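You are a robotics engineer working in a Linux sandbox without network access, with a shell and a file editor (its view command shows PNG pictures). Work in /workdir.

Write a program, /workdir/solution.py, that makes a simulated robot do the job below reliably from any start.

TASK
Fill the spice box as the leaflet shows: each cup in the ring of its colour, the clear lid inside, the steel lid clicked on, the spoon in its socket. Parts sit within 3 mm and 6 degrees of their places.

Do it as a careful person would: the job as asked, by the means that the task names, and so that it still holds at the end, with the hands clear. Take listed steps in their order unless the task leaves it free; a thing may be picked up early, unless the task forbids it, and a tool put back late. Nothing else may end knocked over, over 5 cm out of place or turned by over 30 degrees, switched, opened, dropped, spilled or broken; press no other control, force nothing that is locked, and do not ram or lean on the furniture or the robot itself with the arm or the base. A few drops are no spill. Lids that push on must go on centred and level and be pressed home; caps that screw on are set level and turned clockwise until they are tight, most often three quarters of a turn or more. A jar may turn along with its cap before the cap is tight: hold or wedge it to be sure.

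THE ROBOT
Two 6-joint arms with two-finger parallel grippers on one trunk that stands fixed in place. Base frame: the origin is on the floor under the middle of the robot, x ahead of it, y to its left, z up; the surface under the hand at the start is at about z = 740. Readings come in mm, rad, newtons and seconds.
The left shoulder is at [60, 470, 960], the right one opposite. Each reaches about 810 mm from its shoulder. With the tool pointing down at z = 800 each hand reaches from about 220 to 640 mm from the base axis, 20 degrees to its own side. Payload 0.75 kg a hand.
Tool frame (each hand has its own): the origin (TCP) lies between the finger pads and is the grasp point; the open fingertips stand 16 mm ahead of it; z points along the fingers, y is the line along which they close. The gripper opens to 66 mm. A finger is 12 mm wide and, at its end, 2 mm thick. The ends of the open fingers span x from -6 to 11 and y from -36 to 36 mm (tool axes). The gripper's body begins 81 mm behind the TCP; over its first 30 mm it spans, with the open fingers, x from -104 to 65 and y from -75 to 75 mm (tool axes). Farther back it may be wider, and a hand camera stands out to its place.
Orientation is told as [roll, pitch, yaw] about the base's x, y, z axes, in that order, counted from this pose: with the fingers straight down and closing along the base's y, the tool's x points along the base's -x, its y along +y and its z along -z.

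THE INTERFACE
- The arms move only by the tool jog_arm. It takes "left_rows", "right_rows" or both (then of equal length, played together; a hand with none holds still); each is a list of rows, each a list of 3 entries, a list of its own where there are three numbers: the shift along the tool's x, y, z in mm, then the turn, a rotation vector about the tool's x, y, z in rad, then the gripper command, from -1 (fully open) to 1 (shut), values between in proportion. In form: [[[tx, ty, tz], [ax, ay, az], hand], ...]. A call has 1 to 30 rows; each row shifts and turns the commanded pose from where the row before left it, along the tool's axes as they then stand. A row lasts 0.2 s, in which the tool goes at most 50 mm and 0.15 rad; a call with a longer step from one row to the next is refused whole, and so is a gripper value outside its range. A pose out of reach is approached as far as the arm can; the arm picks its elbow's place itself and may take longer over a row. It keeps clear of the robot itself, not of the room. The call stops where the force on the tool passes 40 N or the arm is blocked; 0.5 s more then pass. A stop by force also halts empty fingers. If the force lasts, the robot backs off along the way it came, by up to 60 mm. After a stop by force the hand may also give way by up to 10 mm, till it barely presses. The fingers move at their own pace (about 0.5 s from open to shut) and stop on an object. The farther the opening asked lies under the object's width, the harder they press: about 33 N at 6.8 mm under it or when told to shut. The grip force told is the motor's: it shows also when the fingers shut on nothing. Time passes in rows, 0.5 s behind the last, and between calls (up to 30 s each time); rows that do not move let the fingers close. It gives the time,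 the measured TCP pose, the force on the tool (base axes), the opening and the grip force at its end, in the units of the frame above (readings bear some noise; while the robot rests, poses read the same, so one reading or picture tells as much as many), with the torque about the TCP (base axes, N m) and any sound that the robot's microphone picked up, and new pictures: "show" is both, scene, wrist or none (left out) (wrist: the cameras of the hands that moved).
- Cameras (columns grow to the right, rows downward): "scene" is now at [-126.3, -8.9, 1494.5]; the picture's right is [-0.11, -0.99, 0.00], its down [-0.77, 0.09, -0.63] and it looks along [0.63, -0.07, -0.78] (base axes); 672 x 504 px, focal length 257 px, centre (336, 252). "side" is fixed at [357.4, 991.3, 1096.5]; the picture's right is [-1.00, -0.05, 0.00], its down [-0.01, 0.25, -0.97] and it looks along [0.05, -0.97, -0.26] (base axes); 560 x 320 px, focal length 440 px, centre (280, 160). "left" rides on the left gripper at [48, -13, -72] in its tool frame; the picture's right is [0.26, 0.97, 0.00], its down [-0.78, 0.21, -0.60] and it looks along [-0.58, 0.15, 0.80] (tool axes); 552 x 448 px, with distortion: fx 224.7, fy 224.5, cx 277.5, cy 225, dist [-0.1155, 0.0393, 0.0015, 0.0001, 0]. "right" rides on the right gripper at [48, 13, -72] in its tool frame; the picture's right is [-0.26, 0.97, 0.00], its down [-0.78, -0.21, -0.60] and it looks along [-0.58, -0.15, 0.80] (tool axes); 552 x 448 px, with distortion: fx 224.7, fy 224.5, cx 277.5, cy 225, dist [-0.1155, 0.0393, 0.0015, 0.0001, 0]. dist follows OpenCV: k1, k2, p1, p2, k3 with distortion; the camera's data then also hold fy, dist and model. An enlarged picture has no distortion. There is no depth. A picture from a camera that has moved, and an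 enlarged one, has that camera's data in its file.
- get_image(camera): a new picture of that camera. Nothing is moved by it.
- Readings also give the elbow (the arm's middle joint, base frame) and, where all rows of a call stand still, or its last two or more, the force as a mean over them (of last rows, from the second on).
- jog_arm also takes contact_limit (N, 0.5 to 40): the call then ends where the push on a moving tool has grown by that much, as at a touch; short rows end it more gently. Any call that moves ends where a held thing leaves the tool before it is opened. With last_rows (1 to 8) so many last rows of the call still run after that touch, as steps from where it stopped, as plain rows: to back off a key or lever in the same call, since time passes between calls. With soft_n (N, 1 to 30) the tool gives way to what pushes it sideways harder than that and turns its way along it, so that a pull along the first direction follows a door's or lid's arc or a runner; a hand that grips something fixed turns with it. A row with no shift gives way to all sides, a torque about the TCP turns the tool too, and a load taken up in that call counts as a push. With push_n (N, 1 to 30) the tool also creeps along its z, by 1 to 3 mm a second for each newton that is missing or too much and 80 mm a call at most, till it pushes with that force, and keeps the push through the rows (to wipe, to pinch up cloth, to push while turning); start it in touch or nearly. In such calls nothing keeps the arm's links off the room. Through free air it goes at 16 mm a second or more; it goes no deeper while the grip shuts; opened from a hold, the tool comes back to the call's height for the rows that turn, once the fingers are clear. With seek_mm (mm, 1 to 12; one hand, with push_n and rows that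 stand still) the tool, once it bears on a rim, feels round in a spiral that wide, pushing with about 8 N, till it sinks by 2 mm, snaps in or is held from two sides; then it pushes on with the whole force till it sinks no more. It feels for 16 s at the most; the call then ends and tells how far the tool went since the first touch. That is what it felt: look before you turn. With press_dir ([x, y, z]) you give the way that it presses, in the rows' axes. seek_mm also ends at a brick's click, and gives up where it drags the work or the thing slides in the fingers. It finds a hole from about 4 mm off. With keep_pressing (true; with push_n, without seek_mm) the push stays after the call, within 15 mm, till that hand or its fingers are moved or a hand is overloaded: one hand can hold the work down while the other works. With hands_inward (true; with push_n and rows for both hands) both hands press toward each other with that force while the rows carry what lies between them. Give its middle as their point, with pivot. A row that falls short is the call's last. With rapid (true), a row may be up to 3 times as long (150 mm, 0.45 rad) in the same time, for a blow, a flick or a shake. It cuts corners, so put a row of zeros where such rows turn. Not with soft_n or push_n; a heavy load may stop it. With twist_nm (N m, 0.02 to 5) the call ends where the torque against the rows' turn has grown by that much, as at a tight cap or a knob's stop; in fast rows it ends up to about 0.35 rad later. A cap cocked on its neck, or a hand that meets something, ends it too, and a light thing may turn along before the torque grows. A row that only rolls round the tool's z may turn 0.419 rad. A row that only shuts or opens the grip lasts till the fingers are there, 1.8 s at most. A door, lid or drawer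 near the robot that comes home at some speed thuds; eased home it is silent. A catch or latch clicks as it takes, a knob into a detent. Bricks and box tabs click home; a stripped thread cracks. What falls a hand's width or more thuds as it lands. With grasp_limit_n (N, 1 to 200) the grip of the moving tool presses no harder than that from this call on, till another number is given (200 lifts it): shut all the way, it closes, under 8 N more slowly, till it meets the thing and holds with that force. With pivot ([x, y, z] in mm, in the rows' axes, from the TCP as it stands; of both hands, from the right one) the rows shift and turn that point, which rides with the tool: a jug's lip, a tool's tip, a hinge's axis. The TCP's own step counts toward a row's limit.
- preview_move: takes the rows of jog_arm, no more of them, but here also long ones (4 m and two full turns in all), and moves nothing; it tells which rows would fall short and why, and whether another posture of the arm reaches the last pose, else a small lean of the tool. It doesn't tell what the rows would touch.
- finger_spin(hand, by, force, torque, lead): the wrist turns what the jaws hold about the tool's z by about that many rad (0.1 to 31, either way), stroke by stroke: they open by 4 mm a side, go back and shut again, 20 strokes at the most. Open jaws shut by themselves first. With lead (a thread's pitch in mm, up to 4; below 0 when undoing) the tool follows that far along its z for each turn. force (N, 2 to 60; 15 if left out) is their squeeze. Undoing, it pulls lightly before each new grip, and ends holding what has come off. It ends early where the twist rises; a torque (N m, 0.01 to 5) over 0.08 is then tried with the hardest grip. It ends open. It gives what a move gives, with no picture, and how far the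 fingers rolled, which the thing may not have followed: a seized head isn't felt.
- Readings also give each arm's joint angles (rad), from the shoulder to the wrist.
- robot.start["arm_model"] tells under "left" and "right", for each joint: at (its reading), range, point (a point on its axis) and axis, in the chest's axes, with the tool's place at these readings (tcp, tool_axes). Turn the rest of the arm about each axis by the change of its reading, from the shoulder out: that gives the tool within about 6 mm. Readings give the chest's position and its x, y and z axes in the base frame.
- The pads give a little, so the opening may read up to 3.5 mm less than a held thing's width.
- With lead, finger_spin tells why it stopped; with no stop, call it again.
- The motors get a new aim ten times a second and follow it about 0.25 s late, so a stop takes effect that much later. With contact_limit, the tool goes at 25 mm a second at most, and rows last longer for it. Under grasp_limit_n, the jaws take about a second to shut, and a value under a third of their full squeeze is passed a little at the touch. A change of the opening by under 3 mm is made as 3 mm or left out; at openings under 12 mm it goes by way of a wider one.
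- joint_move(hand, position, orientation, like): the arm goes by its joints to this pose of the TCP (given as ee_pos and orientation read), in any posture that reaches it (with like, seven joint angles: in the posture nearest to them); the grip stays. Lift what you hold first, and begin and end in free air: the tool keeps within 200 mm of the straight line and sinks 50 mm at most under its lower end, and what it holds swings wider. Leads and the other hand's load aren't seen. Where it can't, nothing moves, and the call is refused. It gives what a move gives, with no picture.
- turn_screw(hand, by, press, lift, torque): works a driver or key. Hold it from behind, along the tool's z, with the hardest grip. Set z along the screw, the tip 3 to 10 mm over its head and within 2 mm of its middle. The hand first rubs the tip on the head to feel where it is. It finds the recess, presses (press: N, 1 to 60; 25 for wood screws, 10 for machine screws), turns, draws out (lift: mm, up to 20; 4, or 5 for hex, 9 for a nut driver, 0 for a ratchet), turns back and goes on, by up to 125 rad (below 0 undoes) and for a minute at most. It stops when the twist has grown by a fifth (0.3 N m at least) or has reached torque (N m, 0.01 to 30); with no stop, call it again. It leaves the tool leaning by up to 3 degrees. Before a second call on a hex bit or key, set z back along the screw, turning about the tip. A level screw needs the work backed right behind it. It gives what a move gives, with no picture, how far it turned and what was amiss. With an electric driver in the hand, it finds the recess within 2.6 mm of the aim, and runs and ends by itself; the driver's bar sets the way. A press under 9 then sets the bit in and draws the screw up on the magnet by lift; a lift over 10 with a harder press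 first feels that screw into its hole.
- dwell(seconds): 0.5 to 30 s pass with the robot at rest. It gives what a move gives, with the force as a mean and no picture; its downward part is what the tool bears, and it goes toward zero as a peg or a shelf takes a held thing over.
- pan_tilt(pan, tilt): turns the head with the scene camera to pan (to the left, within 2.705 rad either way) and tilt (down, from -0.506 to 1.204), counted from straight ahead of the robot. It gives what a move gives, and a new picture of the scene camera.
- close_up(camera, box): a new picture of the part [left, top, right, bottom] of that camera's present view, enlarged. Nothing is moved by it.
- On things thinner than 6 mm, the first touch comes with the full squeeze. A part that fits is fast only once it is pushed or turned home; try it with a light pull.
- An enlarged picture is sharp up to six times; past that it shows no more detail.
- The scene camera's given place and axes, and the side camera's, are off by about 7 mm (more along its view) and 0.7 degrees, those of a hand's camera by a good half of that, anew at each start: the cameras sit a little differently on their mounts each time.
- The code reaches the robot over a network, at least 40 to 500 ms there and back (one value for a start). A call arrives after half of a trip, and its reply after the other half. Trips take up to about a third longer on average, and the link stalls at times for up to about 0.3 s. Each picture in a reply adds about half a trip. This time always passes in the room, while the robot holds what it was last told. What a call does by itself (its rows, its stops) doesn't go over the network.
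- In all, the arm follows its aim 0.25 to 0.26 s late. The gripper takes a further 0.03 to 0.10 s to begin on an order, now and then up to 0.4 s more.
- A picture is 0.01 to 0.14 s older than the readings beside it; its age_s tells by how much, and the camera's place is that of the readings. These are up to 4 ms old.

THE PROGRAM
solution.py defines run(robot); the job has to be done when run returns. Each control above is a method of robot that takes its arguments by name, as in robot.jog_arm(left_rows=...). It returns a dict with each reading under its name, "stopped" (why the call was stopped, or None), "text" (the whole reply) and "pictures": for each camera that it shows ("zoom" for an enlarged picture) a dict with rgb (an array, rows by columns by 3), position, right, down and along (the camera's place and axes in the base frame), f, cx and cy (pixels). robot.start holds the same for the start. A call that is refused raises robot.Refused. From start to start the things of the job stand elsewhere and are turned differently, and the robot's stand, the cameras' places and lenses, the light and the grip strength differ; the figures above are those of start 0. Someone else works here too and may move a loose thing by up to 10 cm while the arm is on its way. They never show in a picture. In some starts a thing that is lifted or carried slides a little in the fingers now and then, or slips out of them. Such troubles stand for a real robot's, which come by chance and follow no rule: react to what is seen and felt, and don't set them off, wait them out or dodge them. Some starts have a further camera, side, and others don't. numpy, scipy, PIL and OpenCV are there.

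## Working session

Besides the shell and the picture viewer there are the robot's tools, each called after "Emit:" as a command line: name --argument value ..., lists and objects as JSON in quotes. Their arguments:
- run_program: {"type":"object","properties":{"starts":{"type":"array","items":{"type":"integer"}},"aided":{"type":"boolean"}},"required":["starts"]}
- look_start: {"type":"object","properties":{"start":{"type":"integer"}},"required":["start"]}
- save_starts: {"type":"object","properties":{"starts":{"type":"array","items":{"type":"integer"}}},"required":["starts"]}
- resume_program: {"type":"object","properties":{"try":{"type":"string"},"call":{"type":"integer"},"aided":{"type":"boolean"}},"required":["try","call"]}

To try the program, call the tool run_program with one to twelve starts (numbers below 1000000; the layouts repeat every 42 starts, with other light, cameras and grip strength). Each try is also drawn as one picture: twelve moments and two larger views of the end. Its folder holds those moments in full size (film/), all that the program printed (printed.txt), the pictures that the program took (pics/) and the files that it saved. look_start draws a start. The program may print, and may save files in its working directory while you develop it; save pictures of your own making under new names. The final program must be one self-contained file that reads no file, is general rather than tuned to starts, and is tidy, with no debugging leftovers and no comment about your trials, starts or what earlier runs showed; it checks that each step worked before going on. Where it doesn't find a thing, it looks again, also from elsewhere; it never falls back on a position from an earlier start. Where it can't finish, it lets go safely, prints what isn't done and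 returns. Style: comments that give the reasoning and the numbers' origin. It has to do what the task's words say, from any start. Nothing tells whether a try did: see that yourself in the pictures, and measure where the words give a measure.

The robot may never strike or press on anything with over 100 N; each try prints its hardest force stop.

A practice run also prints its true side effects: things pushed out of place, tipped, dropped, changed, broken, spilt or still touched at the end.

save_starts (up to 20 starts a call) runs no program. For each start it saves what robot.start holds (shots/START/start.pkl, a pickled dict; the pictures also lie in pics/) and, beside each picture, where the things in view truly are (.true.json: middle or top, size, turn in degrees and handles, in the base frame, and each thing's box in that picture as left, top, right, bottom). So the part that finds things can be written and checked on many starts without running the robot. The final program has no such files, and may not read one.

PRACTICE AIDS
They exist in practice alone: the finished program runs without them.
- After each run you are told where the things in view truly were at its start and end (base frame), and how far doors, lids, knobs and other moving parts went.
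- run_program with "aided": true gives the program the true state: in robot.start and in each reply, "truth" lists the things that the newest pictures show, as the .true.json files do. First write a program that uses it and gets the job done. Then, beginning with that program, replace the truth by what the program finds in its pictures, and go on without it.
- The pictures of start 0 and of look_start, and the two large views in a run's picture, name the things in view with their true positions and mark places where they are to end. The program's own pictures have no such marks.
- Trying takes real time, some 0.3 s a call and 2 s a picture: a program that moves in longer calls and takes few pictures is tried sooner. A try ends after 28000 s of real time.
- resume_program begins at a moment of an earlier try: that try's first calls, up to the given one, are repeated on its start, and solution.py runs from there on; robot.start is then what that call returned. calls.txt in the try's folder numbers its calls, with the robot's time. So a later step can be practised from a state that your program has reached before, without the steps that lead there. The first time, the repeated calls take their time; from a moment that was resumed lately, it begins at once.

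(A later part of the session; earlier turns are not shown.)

```bash
cd /workdir/dev; sed -n 1,520p src/80_job.py
```

```text
# ----------------------------------------------------------------------------------- the job

# A part's place: the thing that takes it and the pose there; the heights above that at which the part
# meets one guide after another, and the one at which it is level with the highest thing round it; how
# far short of its place the hand may seem to stop if the part has not come down on an edge; and where
# to aim, one try after another, before looking again.
Seat = namedtuple("Seat", "parent pose guides rim short hops", defaults=[2.5, [(0, 0, 0)]])
# The parts have 0.6 to 2.2 mm of play all round, and the notch has 1.5 mm to either side of the key.
HOPS = [(0, 0, 0), *around((0, 0, 0), 1.8), *around((0, 0, 0), 3.4) @ rot_z(30 * DEG)]
KEY_HOPS = [(0, y, 0) for y in (0, 1.6, -1.6, 3, -3)]
# The middle half of a hand's picture, where the fingers and what they hold are.
CLOSE = (138, 70, 414, 294)
TOUCH = np.zeros(6)
# The eleven parts take some fifteen actions. A part is given up after this many troubles with it.
MOST_ACTIONS, MOST_TROUBLES = 90, 8


class Job:
    def __init__(self, robot):
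        self.robot = robot
        self.world = world = World(robot)
        world.arms = {side: Arm(world, side) for side in ("right", "left")}
        self.plan = Planner(world)
        # In the leaflet's order.
        self.seats = {world.holder: Seat(world.box, pose(BOX_FLOOR * UP), (34, 17.5), 52, 3.5, KEY_HOPS)}
        self.seats.update((cup, Seat(world.holder, pose(RINGS[cup.name]), (HOLDER_TOP,), 52)) for cup in world.cups)
        self.seats[world.clear_lid] = Seat(world.box, pose((BOX_FLOOR + CUP_TOP) * UP), (9,), 9)
        self.seats[world.steel_lid] = Seat(world.box, pose(48 * UP), (9,), 9, 4.8)
        self.seats[world.spoon] = Seat(world.box, SOCKET, (31,), 50, 12)
        self.spoon_stand = Seat(world.block, pose(), (22,), 22, 12)
        self.head = self.box_home = None
        self.to_review = []
        self.slides, self.troubles = Counter(), Counter()

    # Looking.

    def park(self, arm):
        """Out to the side and up, where the hand hides nothing from the head."""
        out = 1 if arm.name == "left" else -1
        goal = pose((330, 520 * out, 980), tool_axes(0.2 * out))
        if self.head is None:
            arm.jump(goal)
        elif norm((arm.here - goal)[:3, 3]) > 60:
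            arm.move(*self.plan.way(arm, goal), step=40)

    def overview(self):
        """Check with the head that the loose things are where they were, and search for the others."""
        world = self.world
        for arm in world.arms.values():
            self.park(arm)
        if self.head is None:
            self.head = View(self.robot.pan_tilt(pan=0.0, tilt=0.9)["pictures"]["scene"])
        survey = Survey(world, self.head)
        for thing in world.others():
            loose = thing.parent is None or thing.parent is world.block and self.troubles[thing]
            if loose and not survey.confirm(thing):
                world.lose(thing)
        while self.to_review:
            self.review(survey, self.to_review.pop())
        survey.hunt(world.things)
        if self.box_home is None and world.box.known:
            self.box_home = world.at(world.box)[:3, 3].copy()

    def review(self, survey, thing):
        """A part that was felt to go home counts as seated unless the head finds it somewhere else."""
        world, parent = self.world, thing.parent
        there, place = world.belief.value[thing.name], world.at(thing)
        if thing in world.others() and not (survey.confirm(thing) and norm((world.at(thing) - place)[:3, 3]) < 5):
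            world.lose(thing)
            survey.hunt([thing])
            note("review", thing.name, thing.known, (world.at(thing) - place)[:3, 3])
            if not thing.known or norm((world.at(thing) - place)[:3, 3]) < 8:
                world.settle(thing, there, thing.play(), parent)

    def locate(self, thing):
        """What the head has not found may lie behind something, so the hands look from above and from the sides."""
        world = self.world
        for arm in world.arms.values():
            if thing.known:
                return
            out = 1 if arm.name == "left" else -1
            if world.boards[arm.name == "left"].known:
                self.calibrate(arm)
            arm.ask_opening(0)      # shut fingers hide the least
            for x, y, yaw in ((350, 280, 0), (470, 130, -0.4), (520, 330, 0)):
                if not thing.known:
                    arm.move(*self.plan.way(arm, pose((x, out * y, 990), tool_axes(out * yaw, 0.1))))
                    Survey(world, world.picture(arm)).hunt([thing])
            self.park(arm)
        if not thing.known:
            raise Trouble(f"the {thing.name} is nowhere to be seen")

    def look(self, arm, thing, slack, close=False):
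        """Look at a thing with a hand's camera; Trouble if it is not about where it should be.

        After each miss the hand allows for more, as the head can misjudge how high a thing lies.
        """
        view = self.world.picture(arm, CLOSE if close else None)
        if thing is self.world.spoon and not arm.held and tilt_of(self.world.at(thing)) < 0.5:
            self.check_hollow(view, slack)
        if not self.world.observe(view, thing, slack * (1 + arm.misses) ** 2):
            arm.misses += 1
            raise Trouble(f"the {arm.name} hand does not see the {thing.name} where it should be")

    def check_hollow(self, view, slack):
        """Which way the spoon looks shows only from above its rim, where the right way fits better by 0.2."""
        world, spoon, half_turn = self.world, self.world.spoon, upright((0, 0, 0), np.pi)
        expected, prior = world.belief.predict(*world.model(view, spoon))
        same, other = (world.match(view, spoon, world.at(spoon) @ F, expected @ F, prior + slack)
                       for F in (pose(), half_turn))
        note("hollow", same and same.share, other and other.share)
        if same and other and other.share > max(same.share + 0.1, 0.6):
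            world.settle(spoon, world.belief.value[spoon.name] @ half_turn, slack, spoon.parent)
            raise Trouble("the spoon has its hollow on the other side")

    def zoom_on(self, thing):
        return self.world.enlarged(self.head, apply(self.world.at(thing), thing.middle), 6)

    def calibrate(self, arm):
        """Learn an arm's errors by looking at the large things on its side from three postures."""
        if arm.calibrated:
            return
        world, found = self.world, 0
        board, out = world.boards[arm.name == "left"], 1 if arm.name == "left" else -1
        arm.set_opening(66)
        world.find_fingers(arm)
        marks = [t for t in world.others() if t in (world.steel_lid, world.box, world.holder, board, world.clear_lid)]
        for x, y, z, yaw, lean in ((-50, -30, 950, -0.3, 0), (0, -130, 930, -0.9, 0.35), (-40, 0, 910, 0.6, -0.2)):
            goal = pose(world.at(board)[:3, 3] * [1, 1, 0] + (x, out * y, z), tool_axes(out * yaw, lean))
            arm.move(*self.plan.way(arm, goal))
            view = world.picture(arm)
            # The nearest thing with clear edges comes first, while the errors are still large.
            marks.sort(key=lambda t: norm((world.at(t) - goal)[:2, 3]) + 200 * (t in (board, world.clear_lid)))
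            found += sum(bool(world.observe(view, thing)) for thing in marks)
        if found < 4:
            arm.forget_offsets()
            raise Trouble(f"the {arm.name} hand does not recognise the things under it")
        arm.calibrated = True

    # Taking and putting.

    def pick(self, thing, plan):
        """Take a thing, looking at it from two heights on the way down. Returns the arm that has it."""
        world, hold, arm = self.world, self.plan.hold[thing], plan.arm
        self.calibrate(arm)
        arm.ask_opening(hold.opening)
        arm.move(*self.plan.way(arm, above(world.at(thing) @ plan.grasp, hold.clear + 30)))
        if thing.parent:
            slack = thing.play(1.5) + thing.spread(0, 0, 0, 0.2 * bool(self.troubles[thing]))
            world.observe(world.picture(arm), thing.parent, thing.parent.spread(6, 0.5, 0.005, 0.08))
        else:
            _, doubt, tilt = world.rest(thing, world.at(thing)[:3, 3])
            slack = thing.spread(6, doubt, max(tilt, 0.005), 0.08, world.at(thing))
        self.look(arm, thing, slack)
        plan = self.plan.carry(thing, world.at(thing), plan.goals, arm)
        if plan is None:
            raise Trouble(f"seen from near by, the {thing.name} cannot be taken as planned")
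        arm.move(*self.plan.way(arm, above(world.at(thing) @ plan.grasp, hold.clear)))
        self.look(arm, thing, slack, close=thing.radius < 30)
        goal = world.at(thing) @ plan.grasp
        arm.ask_opening(plan.opening)
        arm.arrive(above(goal, hold.clear), 2, 6)
        arm.arrive(goal, 1.5, 2)
        if norm(arm.miss(goal)) > 5:
            raise Trouble(f"the fingers do not get down to the {thing.name}")
        # 6.8 mm under a thing's width gives the full squeeze.
        arm.set_opening(hold.width - 9)
        if abs(arm.opening - hold.width) > 3:
            raise Trouble(f"the fingers shut to {arm.opening:.0f} mm on the {thing.name}")
        # Shutting squares the thing up with the pads and centres it between them.
        grip = shifted(inv(plan.grasp), -between(goal, arm.here)[:3] * [1, 0, 1])
        world.settle(thing, grip, thing.spread(1.5, 1.5, 0.03, hold.twist, pivot=apply(plan.grasp, PINCH)), arm)
        arm.held = thing
        arm.move(shifted(arm.here, 30 * UP), step=12)
        self.check_grip(arm)
        arm.misses = 0
        return arm

    def holds(self, arm):
        return arm.held is not None and arm.opening > self.plan.hold[arm.held].width - 3.5

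    def check_grip(self, arm):
        """See how the thing sits in the fingers now, for it may have slid."""
        world, thing = self.world, arm.held
        if not self.holds(arm):
            raise Trouble(f"the {thing.name} has slipped out of the fingers")
        pinch, twist = apply(inv(self.grip_of(arm)), PINCH), self.plan.hold[thing].twist
        world.belief.loosen(thing.name, thing.spread(0.3, 0.3, 0.004, 0.1 * twist, pivot=pinch))
        slack = thing.spread(3, 4, 0.1, twist, pivot=pinch)
        # The hand looks along the spoon, so how that has swung or slid is for the head to see.
        if thing is world.spoon and world.observe(self.zoom_on(thing), thing, slack):
            world.observe(world.picture(arm, CLOSE), thing)
        else:
            self.look(arm, thing, slack, close=thing.radius < 30)

    def grip_of(self, arm):
        return self.world.belief.value[arm.held.name]

    def best_goal(self, arm, goals):
        price, place = self.plan.placing(arm, arm.held, [inv(self.grip_of(arm))], goals)[0]
        if price == np.inf:
            raise Trouble(f"as the {arm.held.name} sits in the fingers, it cannot be put down there")
        return place

    def release(self, arm, place, spread, parent=None):
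        """Open a little, so as to touch nothing near by, and go straight up."""
        thing, hold = arm.held, self.plan.hold[arm.held]
        arm.set_opening(hold.width + LOOSE)
        arm.held = None
        self.world.settle(thing, place, spread, parent)
        arm.move(shifted(arm.here, (hold.clear + 20) * UP), step=12)

    def set_down(self, arm, goals):
        """Leave what the hand holds at a free spot."""
        thing, place = arm.held, self.best_goal(arm, goals)
        arm.move(*self.plan.way(arm, shifted(place @ inv(self.grip_of(arm)), 25 * UP)))
        with contextlib.suppress(Trouble):      # it has to be put down even if it cannot be made out
            self.check_grip(arm)
        if not self.holds(arm):
            raise Trouble(f"the {thing.name} has slipped out of the fingers")
        hand = place @ inv(self.grip_of(arm))
        arm.arrive(shifted(hand, 6 * UP), 3, 3)
        arm.move(shifted(hand, -2 * UP), step=4, extra=TOUCH)
        self.release(arm, goals[0] if tilt_of(place) < 1 and not thing.turns else place, thing.spread(3, 0.5, 0.002, 0.05))

    def put_away(self, arm):
        """Put down what the hand holds: the spoon in its block, else upright, else as it can."""
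        thing = arm.held
        if thing is self.world.spoon and self.world.block.known:
            with contextlib.suppress(Trouble):
                return self.insert(arm, self.spoon_stand)
            self.lift(arm)
        for ways in (self.plan.standing, self.plan.lying) if arm.held else ():
            for p in self.plan.free_spots(thing):
                goals = sum(ways(thing, p), [])
                if self.plan.placing(arm, thing, [inv(self.grip_of(arm))], goals)[0][0] < np.inf:
                    return self.set_down(arm, goals)

    def goals(self, thing, seat=None):
        """The poses at which a part counts as in its place. A round one may be turned any way."""
        seat = seat or self.seats[thing]
        base = self.goals(seat.parent)[0] if seat.parent in self.unseated() else self.world.at(seat.parent)
        yaws = [0] if thing.turns and seat is not self.spoon_stand else YAWS
        return [base @ seat.pose @ upright((0, 0, 0), yaw) for yaw in yaws]

    def check_seat(self, arm, parent):
        """Look at what is to take the held part; where the part hides it from the hand, the head looks."""
        world, view, base = self.world, self.world.picture(arm), self.world.chain(parent)[-1]
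        seen = world.observe(view, base, base.spread(4, 0.3, 0.003, 0.06))
        if parent is not base:
            seen = world.observe(view, parent, parent.play(2)) or seen
        if not seen and world.observe(self.zoom_on(base), base, news_only=True) is False:
            raise Trouble(f"the {base.name} is not where it was")

    def insert(self, arm, seat):
        """Bring the held part into a seat, steering by pictures of both."""
        world, thing = self.world, arm.held
        over = seat.rim + self.plan.hold[thing].droop
        there = inv(world.at(seat.parent)) @ self.best_goal(arm, self.goals(thing, seat))

        def hand(height, aside=(0, 0, 0)):
            return world.at(seat.parent) @ pose(height * UP + aside) @ there @ inv(self.grip_of(arm))

        for hops in (seat.hops, HOPS[:7], HOPS):
            arm.move(*self.plan.way(arm, hand(over)))
            self.check_grip(arm)
            self.check_seat(arm, seat.parent)
            self.best_goal(arm, [world.at(seat.parent) @ there])
            foot = self.grip_of(arm)[:3, 3]
            marks = apply(self.grip_of(arm), [(0, 0, 0)] + [(79, 0, HOLDER_TOP)] * (thing is world.holder))
            arm.arrive(hand(over - 5), 2, 4, foot)
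            for k, aside in enumerate(hops):
                world.heard = ""
                for height in seat.guides[-1 if k else 0:]:
                    if arm.arrive(hand(height + 4, aside), 0.8, 2.5, marks) > 3.5:
                        raise Trouble(f"the hand does not get the {thing.name} over its place")
                    note("mouth", np.array(aside), arm.miss(hand(height, aside), marks).ravel())
                # Aiming 3 mm too low makes sure of the touch; the soft joints then press with some 3 N.
                arm.move(hand(-3, aside), step=5, extra=TOUCH)
                note("down", arm.miss(hand(0), marks).ravel(), arm.reply[arm.name + "_ft_force"])
                if arm.miss(hand(0), foot)[2] < seat.short and (thing is not world.steel_lid or self.press(arm, foot)):
                    if thing is world.holder or thing in world.cups:
                        self.centre(arm, world.at(world.box) @ pose(BOX_FLOOR * UP + there[:3, 3] * [1, 1, 0], there[:3, :3]))
                    return self.release(arm, there, thing.play(), seat.parent)
        raise Trouble(f"the {thing.name} does not go down into its place")

    def centre(self, arm, place):
        """The holder's play and a cup's add up to 3 mm, so whatever is held draws it to the box's middle."""
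        goal, foot = place @ inv(self.grip_of(arm)), self.grip_of(arm)[:3, 3]
        if norm(arm.miss(goal, foot)[:2]) > 1.4:
            arm.arrive(shifted(goal, 2 * UP), 0.8, 2, foot, tries=3)
            arm.move(shifted(goal, -2 * UP), step=5, extra=TOUCH)
            note("centred", arm.miss(goal, foot))
            self.world.belief.loosen(self.world.holder.name, self.world.holder.play() * (arm.held is not self.world.holder))

    def press(self, arm, foot):
        """Press the steel lid straight down, harder and harder, and tell whether it was heard to snap on."""
        home = shifted(arm.here, -2 * UP)
        for newtons in range(8, 45, 6):      # the robot itself stops at 40 N
            if "snap" in self.world.heard or arm.go(home, extra=arm.bearing(-newtons * UP, foot)):
                break
            note("press", newtons, arm.miss(home, foot), arm.reply[arm.name + "_ft_force"])
        arm.go(arm.here, extra=TOUCH)
        return "snap" in self.world.heard

    def check_seated(self, arm, thing):
        """Look at a part that has been let go; if it is seen to sit wrong, it counts as loose again."""
        world, seat = self.world, self.seats[thing]
        if thing is world.steel_lid:      # it has snapped on, and must not be pulled at any more
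            return
        # Straight from above, the rim of a cup cannot be told from its spice; that is left to the head.
        if thing is world.spoon:
            world.observe(self.zoom_on(thing), thing)
            seen = world.observe(world.picture(arm, CLOSE), thing, thing.play(0.3) + thing.spread(0, 0, 0, 0.2))
        else:
            seen = thing not in world.cups and world.observe(world.picture(arm), thing, thing.spread(3, 4, 0.05, 0.1))
        if seen:
            there = world.belief.value[thing.name]
            off = between(seat.pose @ upright((0, 0, 0), 0 if thing.turns else yaw_of(there)), there)
            note("seated", thing.name, off[:3], off[3:] / DEG)
            if norm(off[:3]) > 3 or abs(off[5]) > 4.5 * DEG or norm(off[3:5]) > 5 * DEG and thing is not world.spoon:
                world.settle(thing, world.at(thing), thing.spread(1, 1, 0.01, 0.02))
                raise Trouble(f"the {thing.name} does not sit in its place")
        # The lid is about to hide the cups, so after the last one all are looked at once more.
        self.to_review = list(world.cups) if thing is world.cups[-1] else [thing]

    # Moving the box.

    def slide_box(self, target):
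        world, box = self.world, self.world.box
        arm, first, _ = self.plan.shove(target)
        self.calibrate(arm)
        arm.ask_opening(SHOVE_OPENING)
        arm.move(*self.plan.way(arm, shifted(first, 70 * UP)))
        self.look(arm, box, box.spread(6, 0.5, 0.003, 0.05))
        _, first, last = self.plan.shove(target, arm)
        arm.move(*self.plan.way(arm, shifted(first, 45 * UP)))
        arm.arrive(shifted(first, 40 * UP), 3, 6)
        arm.arrive(first, 3, 2)
        if norm(arm.miss(first)) > 7:
            raise Trouble("the fingers do not get down beside the wall of the box")
        # The waist gives 8 mm to a newton, so what the hand falls short by is added as it goes.
        shift, extra = (last - first)[:3, 3], np.zeros(6)
        for s in [*np.linspace(0, 1, int(norm(shift) / 30) + 2)[1:], 1]:
            goal = shifted(first, s * shift)
            stopped = arm.go(goal, step=8, extra=extra)
            note("slid", arm.miss(goal), arm.reply[arm.name + "_ft_force"], extra * STIFFNESS)
            extra += 0.8 * (arm.reading_for(goal) - arm.q)
            if stopped or norm(arm.reply[arm.name + "_ft_force"]) > 25:
                break
        moved = unit(shift) * max(unit(shift) @ (arm.here - first)[:3, 3] - 14, 0)
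        world.settle(box, shifted(world.at(box), moved), box.spread(6, 0.5, 0.002, 0.12))
        back = shifted(arm.here, -12 * unit(shift))
        arm.move(back, shifted(back, 70 * UP), step=12)
        self.look(arm, box, box.spread(15, 0.5, 0.002, 0.2))

    def draw_box_near(self, target):
        """Slide the box to where both arms reach into it, after moving aside what stands in its way."""
        world, here = self.world, self.world.at(self.world.box)
        shift = target - here[:3, 3]
        lane = [(apply(here, (x, y, 0)) + s * shift, r + 5) for s in np.linspace(0, 1, 12) for x, y, r, _ in world.box.solids]
        for thing in self.seats:
            if thing.known and thing.parent is None:
                if min(norm(world.at(thing)[:2, 3] - p[:2]) - r for p, r in lane) < thing.radius:
                    goals = [shifted(goal, shift) for goal in self.goals(thing)]
                    return self.move_aside(thing, goals, [(p, r + 25) for p, r in lane])
        self.slide_box(target)

    # The steps.

    def move_aside(self, thing, goals, keep_clear=()):
        plan = self.plan.by_way_of(thing, goals, keep_clear)
        if plan is None:
            raise Trouble(f"no hand can bring the {thing.name} nearer to its place")
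        self.set_down(self.pick(thing, plan), plan.goals)

    def homeward(self):
        """Where the closed box goes back to: near its first place, if the spoon can still be put in 15 mm past that."""
        world, here = self.world, self.world.at(self.world.box)[:3, 3]
        astray, goal = here - self.box_home, self.goals(world.spoon)[0]
        for left in np.arange(25, norm(astray) - 10, 15):
            if self.plan.carry(world.spoon, world.at(world.spoon), [shifted(goal, (left - 15) * unit(astray) - astray)]):
                return self.box_home + left * unit(astray)
        return None

    def advance(self, thing):
        """One action toward seating a part."""
        world, seat = self.world, self.seats[thing]
        for arm in world.arms.values():
            if arm.misses > 2:      # either its errors are misjudged, or the head has taken something else for the part
                arm.forget_offsets()
                if thing.parent is None:
                    world.lose(thing)
        for needed in (*world.boards, world.box, *[world.block] * (thing is world.spoon), thing):
            self.locate(needed)
        too_far, target = self.plan.beyond_reach(world.at(world.box)[:3, 3]), self.plan.workplace()
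        if thing is world.spoon and tilt_of(world.at(thing)) > 0.5:
            seat = self.spoon_stand      # a fallen spoon is stood in its block, to be taken by the bowl from there
        elif thing is world.spoon:
            # The box goes back before the spoon is put in, which sliding would turn.
            if self.slides[thing] < 3 and (target := self.homeward()) is not None:
                self.slides[thing] += 1
                return self.slide_box(target)
        elif too_far > self.plan.beyond_reach(target) + 15 and self.slides[thing] < 6:
            self.slides[thing] += 1
            return self.draw_box_near(target)
        plan = self.plan.carry(thing, world.at(thing), self.goals(thing, seat))
        if plan is None:
            return self.move_aside(thing, self.goals(thing, seat))
        arm = plan.arm
        note("plan", thing.name, plan.price, plan.arm.name, np.arccos(-plan.grasp[2, 2]) / DEG)
        if thing.radius > 80:
            # A wide part hides the box, so the hand looks at that first, from where it is going to be.
            self.calibrate(arm)
            place = self.plan.placing(arm, thing, [plan.grasp], plan.goals)[0][1]
            arm.ask_opening(66)
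            arm.move(*self.plan.way(arm, shifted(place @ plan.grasp, 75 * UP)))
            self.look(arm, world.box, world.box.spread(4, 0.3, 0.003, 0.08))
            plan = plan._replace(goals=self.goals(thing))
        self.insert(self.pick(thing, plan), seat)
        if seat is not self.spoon_stand:
            self.check_seated(arm, thing)

    def lift(self, arm):
        """Raise a hand clear of the table, first letting go of whatever it has shut on by mistake."""
        if arm.held and not self.holds(arm):
            self.world.lose(arm.held)
            arm.held = None
        if arm.held is None and arm.reply[arm.name + "_gripper_force"] > 5:
            arm.set_opening(arm.opening + LOOSE)
        if arm.here[2, 3] < TABLE + 120:
            arm.go(shifted(arm.here, (TABLE + 130 - arm.here[2, 3]) * UP), step=12)

    def recover(self):
        """After trouble: lift the hands clear, and put down what they still hold so as to take it afresh."""
        for arm in self.world.arms.values():
            for _ in range(3):
                with contextlib.suppress(Trouble, self.robot.Refused):
                    self.lift(arm)
                    if not arm.held:
                        break
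                    self.put_away(arm)
            if arm.held:      # no free spot could be reached, so it is lowered where it is until it touches
                thing = arm.held
                arm.go(shifted(arm.here, (TABLE - self.world.at(thing)[2, 3]) * UP), step=4, extra=TOUCH)
                self.release(arm, self.world.at(thing), thing.spread(5, 5, 0.1, 0.1))

    def unseated(self):
        return [thing for thing, seat in self.seats.items() if thing.parent is not seat.parent]

    def do(self):
        """Seat the parts in order, looking the table over before each action. Returns what is left undone."""
        for _ in range(MOST_ACTIONS):
            try:
                self.overview()
                if not self.unseated():
                    break
                self.advance(self.unseated()[0])
            except (Trouble, self.robot.Refused) as why:
                print(f"Trouble: {why}.")
                self.recover()
                self.troubles.update(self.unseated()[:1])
                if max(self.troubles.values(), default=0) > MOST_TROUBLES:
                    break
        for arm in self.world.arms.values():
            with contextlib.suppress(Trouble, self.robot.Refused):
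                self.park(arm)
        return self.unseated()


def run(robot):
    undone = Job(robot).do()
    if undone:
        print("Not in place: " + ", ".join(thing.name for thing in undone) + ".")
    else:
        print("The spice box is filled and closed, and the spoon is in its socket.")
```

```bash
cd /workdir/dev; cat src/25_things.py src/30_fit.py
```

```text
# The sizes below were measured by fitting these very shapes to enlarged pictures from several sides.
# A colour is the logarithm of red, green and blue over those of the table top in the same picture
# of the head camera, which takes out brightness and colour cast.
TABLE = 740.0          # height of the table top, as given
BOARD_TOP = 9.0        # the two boards on which the parts are laid out
BOARD_HALF = np.array([165.0, 155.0])

# The box: its x axis points at the blue key, and the spoon's socket stands off its -y side.
BOX_OUT, BOX_IN, BOX_TOP, BOX_FLOOR = 87.0, 84.9, 56.0, 4.4
SOCKET_Y, SOCKET_TOP = -106.4, 40.6
SOCKET = pose((0, SOCKET_Y, 10))      # the spoon's pose in it
BOX = Shape(
    rims=[(0, 0, BOX_TOP, BOX_OUT), (0, 0, BOX_TOP, BOX_IN), (0, 0, BOX_FLOOR, BOX_IN), (0, 0, 0, BOX_OUT),
          (0, SOCKET_Y, SOCKET_TOP, 6.45), (0, SOCKET_Y, SOCKET_TOP, 4.3), (0, SOCKET_Y, 5.8, 6.45)],
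    lines=loop([(78, -5, BOX_FLOOR), (78, -5, 39.8), (78, 0, 48.5), (78, 5, 39.8), (78, 5, BOX_FLOOR)]),
    walls=[(0, 0, BOX_OUT, 0, BOX_TOP), (0, SOCKET_Y, 6.45, 5.8, SOCKET_TOP)],
    plates=[(0, 0, BOX_FLOOR - 0.1, BOX_OUT)],
    tints=[([(78, 0, z) for z in (28, 33, 38)], (-1.89, -1.56, -0.94))])

# The holder: its x axis points at the notch. The rings are listed in the leaflet's order of filling.
HOLDER_TOP, RING_PITCH = 20.0, 56.0
RINGS = {"salt": np.zeros(3)}
RINGS.update((name, RING_PITCH * heading(a * DEG)) for name, a in (
    ("fennel", 30), ("mustard", -30), ("chilli", 90), ("turmeric", -90), ("rock salt", -150), ("cumin", 150)))
RING_COLOURS = {"salt": (0.17, 0.20, 0.27), "fennel": (-0.36, -0.19, -0.53), "mustard": (-1.08, -1.07, -0.98),
                "chilli": (-0.22, -0.84, -0.81), "turmeric": (0.05, -0.13, -0.66),
                "rock salt": (0.07, -0.12, -0.01), "cumin": (-0.59, -0.75, -0.81)}
HOLDER = Shape(
    lines=loop([(82.3, 6.5, HOLDER_TOP), (75, 6.5, HOLDER_TOP), (75, -6.5, HOLDER_TOP), (82.3, -6.5, HOLDER_TOP)])[:3],
    rims=[(0, 0, HOLDER_TOP, 82.7)] + [(x, y, HOLDER_TOP, r) for x, y, _ in RINGS.values() for r in (21.6, 26)],
    plates=[(0, 0, HOLDER_TOP - 0.1, 83)],
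    tints=[(around(RINGS[name] + HOLDER_TOP * UP, 23.8), colour) for name, colour in RING_COLOURS.items()])

# A cup: rim, surface of the spice, and both edges of the chamfer round its foot.
CUP_RADIUS, CUP_FOOT, CUP_TOP, SPICE_TOP = 21.0, 17.5, 43.0, 34.3
SPICE_COLOURS = {"salt": (0.03, 0.06, 0.12), "fennel": (-0.55, -0.36, -0.84), "mustard": (-1.03, -1.08, -1.01),
                 "chilli": (-0.07, -0.99, -1.06), "turmeric": (0.02, -0.25, -1.34),
                 "rock salt": (-0.01, -0.28, -0.18), "cumin": (-0.63, -0.85, -1.0)}


def cup_shape(colour):
    return Shape(rims=[(0, 0, CUP_TOP, 20.3), (0, 0, SPICE_TOP, 19.5), (0, 0, 3.8, CUP_RADIUS), (0, 0, 0, CUP_FOOT)],
                 walls=[(0, 0, CUP_RADIUS, 3.8, CUP_TOP - 1)],
                 plates=[(0, 0, SPICE_TOP - 0.1, CUP_RADIUS), (0, 0, 3.8, CUP_RADIUS - 0.5)],
                 tints=[(around(SPICE_TOP * UP, r), colour) for r in (6, 13)])


# Of the clear lid only the knob hides anything. The steel lid is a drum on a wider skirt.
CLEAR_LID = Shape(rims=[(0, 0, 1.6, 83), (0, 0, 6.5, 10), (0, 0, 18.7, 10), (0, 0, 21, 8)],
                  walls=[(0, 0, 10, 6.5, 18.7)], plates=[(0, 0, 18.7, 10)],
                  tints=[(around(21 * UP, 4), (0.24, 0.26, 0.31))], faint=True)
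STEEL_LID = Shape(
    rims=[(0, 0, 3, 91), (0, 0, 11.2, 91), (0, 0, 11.2, 81), (0, 0, 26.5, 81),
          (0, 0, 33, 12.8), (0, 0, 47.1, 12.8), (0, 0, 49, 10.9)],
    walls=[(0, 0, 91, 3, 11.2), (0, 0, 81, 11.2, 26.5), (0, 0, 12.8, 33, 47.1)],
    plates=[(0, 0, 11.1, 91), (0, 0, 26.5, 81), (0, 0, 47.1, 12.8)],
    tints=[(around(49 * UP, 6), (-1.28, -1.29, -1.25))])

# The spoon stands on the tip of its handle, with the hollow of its bowl toward -x, in a wooden block.
BOWL = [(-2.7, 12 * np.cos(a), 71 + 12 * np.sin(a)) for a in np.arange(20) * np.pi / 10]
SPOON = Shape(lines=loop(BOWL), rims=[(0, 0, 1.5, 2.6)], walls=[(0, 0, 3, 2, 58)],
              domes=[(np.array([-13.3, 0, 71]), 16, -2.7)],
              blocks=[[(x, y * s, 71 + (z - 71) * s) for x, s in ((-2.3, 0.9), (0.8, 0.55), (2.2, 0)) for _, y, z in BOWL]])
BLOCK = Shape(lines=loop([(-15, -15, 22), (15, -15, 22), (15, 15, 22), (-15, 15, 22)])
              + loop([(-15, -15, 0), (15, -15, 0), (15, 15, 0), (-15, 15, 0)])
              + [((x, y, 0), (x, y, 22)) for x in (-15, 15) for y in (-15, 15)],
              rims=[(0, 0, 22, 4)], blocks=[brick((-14.8, 14.8), (-14.8, 14.8), (0, 21.9))],
              tints=[(brick((-10, 10), (-10, 10), (22,)), (-0.49, -0.75, -0.9))])


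def board_outline(beyond, z):
    """The straight parts of a board's four sides, moved outward by `beyond`; its corners are rounded."""
    x, y = BOARD_HALF
    return np.array([[(s * (x + beyond), t * (y - 14), z) for t in (-1, 1)] for s in (-1, 1)]
                    + [[(t * (x - 14), s * (y + beyond), z) for t in (-1, 1)] for s in (-1, 1)])


# A board is told from the table's own edge by being blue just inside its outline and bare just outside.
BOARD = Shape(lines=[*board_outline(0, BOARD_TOP), *board_outline(0, 0)],
              blocks=[np.vstack([*board_outline(-0.2, 0), *board_outline(-0.2, BOARD_TOP - 0.1)])],
              tints=[(np.linspace(*board_outline(beyond, z).swapaxes(0, 1), 6).reshape(-1, 3), colour)
                     for beyond, z, colour in ((-9, BOARD_TOP, (-0.92, -0.68, -0.46)), (16, 0, (0, 0, 0)))])


def finger_section(opening, z, hand, margin=0.0):
    """Corners of a finger's cross-section at tool height z: it widens from a 9 x 2 mm tip at z = 16."""
    d = 17 - z
    front, back = 7.4 + 0.205 * d + margin, -1.7 - 0.351 * d - margin
    inner, outer = opening / 2 - 0.15 + 0.095 * d - margin, opening / 2 + 1.64 + 0.428 * d + margin
    return [(x, hand * y, z + margin) for x, y in ((front, inner), (front, outer), (back, outer), (back, inner))]


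def fingers(opening):
    """The fingers' outline as a hand's camera sees it, and what they and their knuckles hide."""
    lines, blocks = [], []
    for hand in (-1, 1):
        tip, root = finger_section(opening, 16.1, hand), finger_section(opening, -14, hand)
        lines += [(tip[1], root[1]), (tip[0], tip[3]), (tip[3], root[3])]
        blocks.append(finger_section(opening, 16.1, hand, 1.0) + finger_section(opening, -45, hand, 1.0))
        blocks.append(brick((-26, 32), (hand * (opening / 2 + 3), hand * (opening / 2 + 32)), (-82, -36)))
    return Shape(lines=lines), Shape(blocks=blocks)


# ---------------------------------------------------------------- fitting a shape to a picture

# A fitted pose in the camera's axes; the information and the pull (information times offset) that the
# picture alone gives about it; and the share of the shape's edge points that lie on edges of the picture.
Sighting = namedtuple("Sighting", "pose info pull share")


class View:
    """A picture with its lens. Camera axes: x right, y down, z along the view."""

    def __init__(self, picture, arm=None):
        self.arm = arm      # the arm that carries the camera; None for the head
        u, _, vt = np.linalg.svd(np.array([picture["right"], picture["down"], picture["along"]]).T)
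        self.told = pose(picture["position"], u @ vt)
        self.focal = np.array([picture["f"], picture.get("fy", picture["f"])])
        self.centre = np.array([picture["cx"], picture["cy"]]) - 0.5
        self.lens = picture.get("dist")
        self.rgb = picture["rgb"].astype(np.float32) / 255
        self.size = np.array(self.rgb.shape[1::-1])
        # The square root evens out the grain and lets edges in the shade count as much as lit ones.
        self.image = cv2.GaussianBlur(np.sqrt(self.rgb + 0.01), (0, 0), 0.7)
        self.field, self.grain = edge_field(self.image)

    def softened(self):
        """The picture with most of its grain blurred away, so that faint edges stand out."""
        soft = copy.copy(self)
        soft.image, soft.grain = cv2.GaussianBlur(self.image, (0, 0), 1.1), 0.35 * self.grain
        return soft

    def pixels(self, X):
        """Where points, given in the camera's axes, lie in the picture."""
        x, y = (np.clip(X[..., k] / np.maximum(X[..., 2], 1), -3, 3) for k in (0, 1))
        if self.lens is not None:
            k1, k2, p1, p2, k3 = self.lens
            r = x * x + y * y
            g = 1 + r * (k1 + r * (k2 + r * k3))
            x, y = x * g + 2 * p1 * x * y + p2 * (r + 2 * x * x), y * g + p1 * (r + 2 * y * y) + 2 * p2 * x * y
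        return np.stack([x, y], -1) * self.focal + self.centre

    def inside(self, uv, margin=3):
        return ((uv > margin) & (uv < self.size - 1 - margin)).all(-1)

    def linearised(self, C, points, along):
        """For a thing at C: its edge points' pixels, their normals, and pixels per change of C."""
        X = apply(C, points)
        uv = self.pixels(X)
        tangent = unit(self.pixels(X + 0.05 * along @ C[:3, :3].T) - uv)
        normal = tangent[:, ::-1] * [1, -1]
        slope = np.stack([((self.pixels(X + 0.01 * C[:3, k]) - uv) * normal).sum(1) for k in range(3)], 1) / 0.01
        return uv, normal, np.c_[slope, np.cross(points, slope)]

    def peaks(self, uv, normal, reach):
        """The four strongest edges across each point: their offsets in pixels and weights (0 to 1)."""
        t = np.arange(-reach - 1, reach + 1.01, 0.5)
        across = uv[:, None] + t[:, None] * normal[:, None]
        tangent = normal[:, None, ::-1] * [1, -1]
        profile = np.mean([sample(self.image, across + k * tangent) for k in (-1.5, 0, 1.5)], 0)
        g = norm(profile[:, 2:] - profile[:, :-2], axis=2)
        a, b, c = g[:, :-2], g[:, 1:-1], g[:, 2:]
        where = t[2:-2] + 0.25 * (a - c) / np.minimum(a - 2 * b + c, -1e-9)
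        strength = np.where((b >= a) & (b > c), b, 0)
        best = np.argsort(-strength, 1)[:, :4]
        strength = np.take_along_axis(strength, best, 1)
        return np.take_along_axis(where, best, 1), strength ** 2 / (strength ** 2 + self.grain ** 2)


def sample(image, uv):
    return cv2.remap(image, uv.astype(np.float32), None, cv2.INTER_LINEAR, borderMode=cv2.BORDER_REPLICATE)


def edge_field(image):
    """Edge directions as double-angle vectors, so that polarity drops out and speckle averages away.

    Their length saturates at edges well above the grain, which is returned too.
    """
    gx, gy = (cv2.Sobel(image, cv2.CV_32F, k, 1 - k, scale=1 / 8) for k in (1, 0))
    xx, xy, yy = (gx * gx).sum(2), (gx * gy).sum(2), (gy * gy).sum(2)
    grain = max(0.009, 2.0 * float(np.sqrt(np.median(xx + yy))))
    return np.dstack([xx - yy, 2 * xy]) / (xx + yy + 4 * grain ** 2)[..., None], grain


def doubled(normal):
    return np.stack([normal[:, 0] ** 2 - normal[:, 1] ** 2, 2 * normal[:, 0] * normal[:, 1]], 1)


def surprise(change, cov):
    """How many standard deviations a change amounts to."""
    return np.sqrt(change @ inv(cov) @ change)


def draws(cov, n):
    w, v = np.linalg.eigh(cov)
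    return RNG.normal(size=(n, 6)) @ (v * np.sqrt(np.maximum(w, 0))).T


def search(view, C, prior, points, along):
    """Bring a rough pose within a few pixels: try many, on less and less blurred edges."""
    keep = RNG.permutation(len(points))[:160]
    points, along = points[keep], along[keep]
    _, normal, J = view.linearised(C, points, along)
    stiff, soft = J.T @ J / len(J), inv(prior)
    spread = np.sqrt(np.trace(stiff @ prior))
    if spread < 2.5:
        return C
    tried = draws(prior * 1.7, 2500)
    for blur in [b for b in (9, 9, 5, 5, 2.5, 2.5, 1.3) if b < max(0.6 * spread, 2.6)]:
        moved = points @ turn(tried[:, 3:]).transpose(0, 2, 1) + tried[:, None, :3]
        uv = view.pixels(apply(C, moved))
        match = (sample(cv2.GaussianBlur(view.field, (0, 0), blur), uv) * doubled(normal)).sum(2)
        score = (match * view.inside(uv)).mean(1)
        score = score / max(score.max(), 1e-9) - 0.008 * ((tried @ soft) * tried).sum(1)
        best = tried[np.argsort(-score)[:50]]
        tried = np.r_[best, np.repeat(best, 20, 0) + draws(inv(3 * soft + 8 * stiff / blur ** 2), 1000)]
    return nudged(C, best[0])


def tell_yaw(J):
    """Which edge points show how a thing is turned, given their pixels per change of its pose."""
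    return np.abs(J[:, 5]) > 10 * norm(J[:, :3], axis=1)


def search_yaw(view, C, expected, prior, points, along):
    """Try every yaw on the few edges that show it, as those of the socket and the key of the box."""
    telling = tell_yaw(view.linearised(C, points, along)[2])
    doubt = np.sqrt(prior[5, 5])
    if telling.sum() < 8 or doubt < 0.02:
        return C
    field, best = cv2.GaussianBlur(view.field, (0, 0), 1), (-np.inf, C)
    for yaw in np.arange(-3 * doubt, 3 * doubt, 0.008):
        T = C @ upright((0, 0, 0), between(C, expected)[5] + yaw)
        uv, normal, _ = view.linearised(T, points[telling], along[telling])
        score = ((sample(field, uv[None])[0] * doubled(normal)).sum(1) * view.inside(uv)).mean()
        best = max(best, (score - 0.008 * (yaw / doubt) ** 2, T), key=lambda option: option[0])
    return best[1]


def refine(view, expected, prior, C, points, along, reach):
    """Lock the edges on. Rims lie close beside each other, so this starts from many poses."""
    uv, normal, J = view.linearised(C, points, along)
    where, weight = view.peaks(uv, normal, reach)
    # An edge is on the shape within 0.7 px, or 0.35 mm from close by, where the shapes' faults show.
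    close = max(0.7, 0.35 * np.median(view.focal[0] / apply(C, points)[:, 2]))
    # Neighbouring points share their errors, so a picture counts as 40 points at the most.
    worth = min(1, 40 / len(J)) / (0.43 * close) ** 2
    soft, back = inv(prior), between(C, expected)
    d = np.r_[np.zeros((1, 6)), draws(inv(soft + 30 * J.T @ J / len(J) / reach ** 2), 80)]
    for width in np.r_[np.linspace(max(0.35 * reach, close), close, 5), close, close, close]:
        like = weight * np.exp(-0.5 * ((d @ J.T)[..., None] - where) ** 2 / width ** 2)
        pick = like.argmax(2)
        like, aim = like.max(2), where[np.arange(len(J)), pick]
        info = worth * (like[:, None] * J.T) @ J
        pull = worth * (like * aim) @ J
        d = np.linalg.solve(info + soft, (pull + soft @ back)[..., None])[..., 0]
    best = np.argmax(worth * close ** 2 * like.sum(1) - 0.5 * (((d - back) @ soft) * (d - back)).sum(1))
    share, telling = like[best].mean(), tell_yaw(J)
    if telling.sum() >= 8:
        share = 0.7 * share + 0.3 * like[best, telling].mean()
    return Sighting(nudged(C, d[best]), info[best], pull[best] - info[best] @ d[best], share)


def fit(view, expected, prior, visible):
    """Find a thing that is expected at a pose in the camera's axes, with covariance `prior`.

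    visible(C) gives its edge points in sight. Returns a Sighting, or None if too little is in sight.
    """
    C = expected
    for reach in (None, 6, 3):
        points, along = visible(C)
        if len(points) < 20:
            return None
        if reach is None:
            C = search(view, C, prior, points, along)
        else:
            seen = refine(view, expected, prior, C, points, along, reach)
            C = search_yaw(view, seen.pose, expected, prior, points, along) if reach == 6 else None
    return seen
```

```bash
cd /workdir/dev; cat src/40_world.py
```

```text
# ------------------------------------------------------------- what is believed about the scene

# What no calibration explains (lens, rounding, the picture's age) is new in every picture.
SHAKE = [0.15, 0.15, 0.3, 0.0007, 0.0007, 0.0007]
HEAD_SHAKE = [1.5, 1.5, 1.5, 0.0007, 0.0007, 0.0007]      # the head looks from seven times as far


class Belief:
    """One Kalman filter over named blocks, each a pose or a vector of six numbers."""

    def __init__(self):
        self.value, self.rows, self.cov = {}, {}, np.zeros((0, 0))

    def put(self, name, value, spread):
        """Start a block afresh; spread is its covariance or its six standard deviations."""
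        if name not in self.rows:
            self.rows[name] = np.arange(6) + len(self.cov)
            self.cov = np.pad(self.cov, (0, 6))
        self.value[name] = value
        self.cov[self.rows[name]] = self.cov[:, self.rows[name]] = 0
        self.loosen(name, spread)

    def loosen(self, name, spread):
        self.cov[np.ix_(self.rows[name], self.rows[name])] += spread if np.ndim(spread) == 2 else np.diag(spread) ** 2

    def changed(self, change, names):
        value = dict(self.value)
        for name in names:
            d = change[self.rows[name]]
            value[name] = nudged(value[name], d) if value[name].ndim == 2 else value[name] + d
        return value

    def slope(self, model, names, change):
        """The pose that `model` gives after a change of the state, and its derivative by the state."""
        value = self.changed(change, names)
        T, H = model(value), np.zeros((6, len(self.cov)))
        for name in names:
            for row in self.rows[name]:
                step = change.copy()
                step[row] += 1e-4
                H[:, row] = between(T, model({**value, name: self.changed(step, [name])[name]})) / 1e-4
        return T, H

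    def predict(self, model, names):
        T, H = self.slope(model, names, np.zeros(len(self.cov)))
        return T, H @ self.cov @ H.T

    def update(self, model, names, seen, info, pull):
        """Take in a sighting. It is linearised twice because the first errors are several degrees."""
        change = np.zeros(len(self.cov))
        for _ in range(2):
            T, H = self.slope(model, names, change)
            gain = self.cov @ H.T @ inv(np.eye(6) + info @ H @ self.cov @ H.T)
            change = gain @ (pull - info @ (between(seen, T) - H @ change))
        self.value = self.changed(change, self.rows)
        self.cov = self.cov - gain @ info @ H @ self.cov
        self.cov = (self.cov + self.cov.T) / 2


class Thing:
    """A thing of the job. Its pose is kept relative to its parent: a hand, another thing or nothing.

    solids (x, y, r, height) are what a hand has to keep clear of. `sure` is the share of its edge
    points that has to lie on edges of a picture for it to count as seen there. It stands level on a
    board if its middle is `base` or more inside the board's edge. `turns` says that its yaw matters.
    """

    def __init__(self, name, shape, solids, sure, base, turns=False):
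        self.name, self.shape, self.solids, self.sure, self.base = name, shape, solids, sure, base
        self.turns, self.parent, self.known = turns, None, False
        self.radius, self.height = (solids[0][2], max(s[3] for s in solids)) if solids else (0, 0)
        self.middle = self.height / 2 * UP

    def middle_height(self, T):
        """How high its middle is above what it rests on. The spoon lies on its handle, 6 mm thick."""
        return abs(T[2, 2]) * self.height / 2 + np.sin(tilt_of(T)) * (3 if self.shape is SPOON else self.radius)

    def spread(self, across, height, tilt, yaw, T=np.eye(4), pivot=(0, 0, 0)):
        """A covariance for its pose T if it tips about `pivot`; a round thing's yaw is left out."""
        cov = np.diag([across, across, height, tilt, tilt, max(yaw * self.turns, 1e-3)]) ** 2
        cov[:3, :3] = T[:3, :3].T @ cov[:3, :3] @ T[:3, :3]
        lever = np.eye(6)
        lever[:3, 3:] = np.cross(pivot, np.eye(3)).T
        return lever @ cov @ lever.T

    def play(self, share=1.0):
        """How far it can shift where it is seated. The spoon can lean by 5 degrees, in block or socket."""
        if self.shape is SPOON:
            return self.spread(0.4, 0.3, 0.05 * share, 0.03 * share, pivot=13 * UP)
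        return self.spread(0.7 * share, 0.5, 0.005 * share, 0.02 * share)


class World:
    """The things, the errors of arms and cameras, and the looking that keeps them up to date.

    The readings come from the motors, and the true hand lies up to 6 degrees from them. Six joint
    offsets an arm and the camera's place on the hand explain that to within a millimetre, so they
    are estimated along with the things from every picture.
    """

    def __init__(self, robot):
        self.robot, self.belief, self.arms = robot, Belief(), {}
        self.belief.put("scene", pose(), [7, 7, 10, 0.7 * DEG, 0.7 * DEG, 0.7 * DEG])
        self.belief.put("shake", pose(), SHAKE)
        self.box = Thing("box", BOX, [(0, 0, BOX_OUT, BOX_TOP), (0, SOCKET_Y, 7, SOCKET_TOP)], 0.45, 25, True)
        self.holder = Thing("holder", HOLDER, [(0, 0, 83, HOLDER_TOP)], 0.45, 80, True)
        self.cups = [Thing(name, cup_shape(SPICE_COLOURS[name]), [(0, 0, CUP_RADIUS, CUP_TOP)], 0.42, 12)
                     for name in RINGS]
        self.clear_lid = Thing("clear lid", CLEAR_LID, [(0, 0, 83, 3), (0, 0, 10, 21)], 0.45, 25)
        self.steel_lid = Thing("steel lid", STEEL_LID, [(0, 0, 91, 11), (0, 0, 81, 29), (0, 0, 13, 49)], 0.45, 25)
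        self.spoon = Thing("spoon", SPOON, [(0, 0, 12, 83)], 0.45, 0, True)
        self.block = Thing("spoon block", BLOCK, [(0, 0, 20, 22)], 0.5, 0, True)
        self.boards = [Thing(side + " board", BOARD, [], 0.55, 0, True) for side in ("right", "left")]
        self.things = [*self.boards, self.box, self.holder, self.steel_lid, self.clear_lid, self.block,
                       *self.cups, self.spoon]
        self.table_edge, self.heard = None, ""

    # Poses, as functions of the filter's values.

    def chain(self, thing):
        """A thing and all that it rides on."""
        return [] if thing is None else [thing] + self.chain(thing.parent)

    def at(self, thing, value=None):
        value = value or self.belief.value
        if isinstance(thing, Arm):
            return forward(thing.name, thing.q + value[thing.name])
        return value[thing.name] if thing.parent is None else self.at(thing.parent, value) @ value[thing.name]

    def camera(self, view, value=None):
        value = value or self.belief.value
        if view.arm is None:
            return view.told @ value["scene"] @ value["shake"]
        return self.at(view.arm, value) @ value[view.arm.mount] @ value["shake"]

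    def settle(self, thing, T, spread, parent=None):
        """From now on the thing is at T relative to `parent`."""
        thing.parent, thing.known = parent, True
        self.belief.put(thing.name, T, spread)

    def lose(self, thing):
        """The thing is not where it was believed to be; that place is kept as a hint."""
        self.settle(thing, self.at(thing), np.ones(6))
        thing.known = False

    def others(self, *but):
        return [t for t in self.things if t not in but and all(link.known for link in self.chain(t))]

    def riders(self, thing):
        """The shapes of what rides on a thing, with their poses in its axes."""
        return [(t.shape, inv(self.at(thing)) @ self.at(t)) for t in self.things if thing in self.chain(t)[1:]]

    def inside_boards(self, points):
        """How far points lie inside the edge of a board, seen from above; negative beside the boards."""
        depths = [(BOARD_HALF - np.abs(apply(inv(self.at(b)), points)[..., :2])).min(-1)
                  for b in self.boards if b.known]
        return np.max(depths, 0) if depths else -np.inf

    def back_edge(self):
        """The x at which the boards end. Some 60 mm behind it stands the leaflet."""
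        return max([self.at(b)[0, 3] + BOARD_HALF[0] for b in self.boards if b.known], default=700)

    def rest(self, thing, p):
        """What a thing with its middle over p rests on: its height, and the doubt in that and in the tilt."""
        if thing in self.boards:
            return TABLE, 0.5, 0.002
        for other in self.others(thing, self.spoon, *self.boards):
            overlap = thing.radius + other.radius - norm(p[:2] - self.at(other)[:2, 3])
            if thing is not self.box and other.parent is None and overlap > 9:
                return self.at(other)[2, 3] + 0.45 * other.height, 0.3 * other.height, 0.2
        if thing is self.spoon:      # on the table, on a board, across its edge or in the socket
            return TABLE + 5, 6, 0.07
        depth = self.inside_boards(p)
        if depth > thing.base or depth < -thing.radius - 3:
            return TABLE + BOARD_TOP * (depth > 0), 0.5, 0.002
        # Across a board's edge a cup leans by 20 degrees, a wide part by 5.
        return TABLE + BOARD_TOP * (0.9 if depth > 20 else 0.5), 5, 0.2 if thing.radius < 30 else 0.07

    # Pictures.

    def picture(self, arm=None, box=None):
        """A picture from a hand or from the head, enlarged if a box is given."""
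        name = arm.name if arm else "scene"
        if box is None:
            view = View(self.robot.get_image(camera=name)["pictures"][name], arm)
        else:
            view = View(self.robot.close_up(camera=name, box=[int(v) for v in box])["pictures"]["zoom"], arm)
        if arm:
            arm.q = joints(arm.name, view.told @ inv(arm.told_mount))
        self.belief.put("shake", pose(), SHAKE if arm else HEAD_SHAKE)
        return view

    def enlarged(self, wide, p, times):
        """A new picture of the part of a camera's whole view that lies round the point p."""
        half = wide.size / times / 2
        middle = np.clip(wide.pixels(apply(inv(self.camera(wide)), p)), half, wide.size - half)
        return self.picture(wide.arm, np.r_[middle - half, middle + half])

    def in_sight(self, view, thing, T, points, camera):
        """Which points of a thing at T no other thing and no finger hides from the camera."""
        points, eye, free = apply(T, points), camera[:3, 3], np.ones(len(points), bool)
        screens = [(t.shape, self.at(t)) for t in self.others() if thing not in self.chain(t)]
        screens += [(shape, T @ place) for shape, place in self.riders(thing)]
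        if view.arm:
            screens.append((fingers(view.arm.opening)[1], camera @ inv(self.belief.value[view.arm.mount])))
        elif isinstance(thing.parent, Arm):
            screens.append((fingers(thing.parent.opening)[1], self.at(thing.parent)))
        for shape, place in screens:
            free &= ~shape.hides(apply(inv(place), points), apply(inv(place), eye))
        return free

    def visible(self, view, thing, C, camera):
        """Edge points, some 4 px apart, of a thing at C in the camera's axes that the picture can show."""
        eye = inv(C)[:3, 3]
        points, along = thing.shape.edges(eye, 4 * norm(eye) / view.focal[0])
        X = apply(C, points)
        keep = view.inside(view.pixels(X)) & (X[:, 2] > 20) & ~thing.shape.hides(points, eye)
        keep &= self.in_sight(view, thing, camera @ C, points, camera)
        return points[keep], along[keep]

    def model(self, view, thing):
        names = ["shake"] + ([view.arm.name, view.arm.mount] if view.arm else ["scene"])
        names += [link.name for link in self.chain(thing) if link.name not in names]
        return lambda value: inv(self.camera(view, value)) @ self.at(thing, value), names

    def match(self, view, thing, place, expected, prior):
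        """Fit a thing to a picture. Unless a hand holds it, what hides it is judged with it at `place`."""
        held = isinstance(thing.parent, Arm)
        return fit(view.softened() if thing.shape.faint else view, expected, prior,
                   lambda C: self.visible(view, thing, C, place @ inv(expected if held else C)))

    def observe(self, view, thing, slack=None, news_only=False):
        """Look for a thing in a picture and learn from it: True, False, or None if it is out of sight.

        With a slack, the thing may have shifted that much; this is believed if it fits clearly better.
        `news_only` is for a view that was had before, whose errors must not be counted twice.
        """
        expected, prior = self.belief.predict(*self.model(view, thing))
        seen = self.match(view, thing, self.at(thing), expected, prior)
        if seen is None:
            return None
        moved = slack is not None and self.match(view, thing, self.at(thing), expected, prior + slack)
        if moved and moved.share > max(seen.share + 0.07, thing.sure):
            self.belief.loosen(thing.name, slack)
            self.take_in(view, thing, moved)
            return True
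        if seen.share > thing.sure and not news_only:
            self.take_in(view, thing, seen)
        return bool(seen.share > thing.sure)

    def take_in(self, view, thing, seen):
        """Learn from a fit, allowing for edges that lie a quarter pixel or 0.1 mm off the shape's."""
        eye, size = inv(seen.pose)[:3, 3], thing.radius or BOARD_HALF[0]
        fault = np.hypot(0.1, 0.25 * norm(eye) / view.focal[0])
        floor = np.diag([1, 1, 1, size ** -2, size ** -2, size ** -2]) * fault ** 2
        floor[:3, :3] += np.outer(eye, eye) * (fault / size) ** 2      # distance is judged by size
        keep = inv(np.eye(6) + seen.info @ floor)
        self.belief.update(*self.model(view, thing), seen.pose, keep @ seen.info, keep @ seen.pull)

    def find_fingers(self, arm):
        """The fingers' outline tells where the camera truly sits on the hand."""
        view = self.picture(arm)
        outline = fingers(arm.opening)[0].edges(None, 1.2)

        def model(value):
            return inv(value[arm.mount] @ value["shake"])

        names = [arm.mount, "shake"]
        seen = fit(view, *self.belief.predict(model, names), lambda C: outline)
        if seen.share > 0.6:
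            self.belief.update(model, names, seen.pose, seen.info, seen.pull)
        return seen.share > 0.6
```

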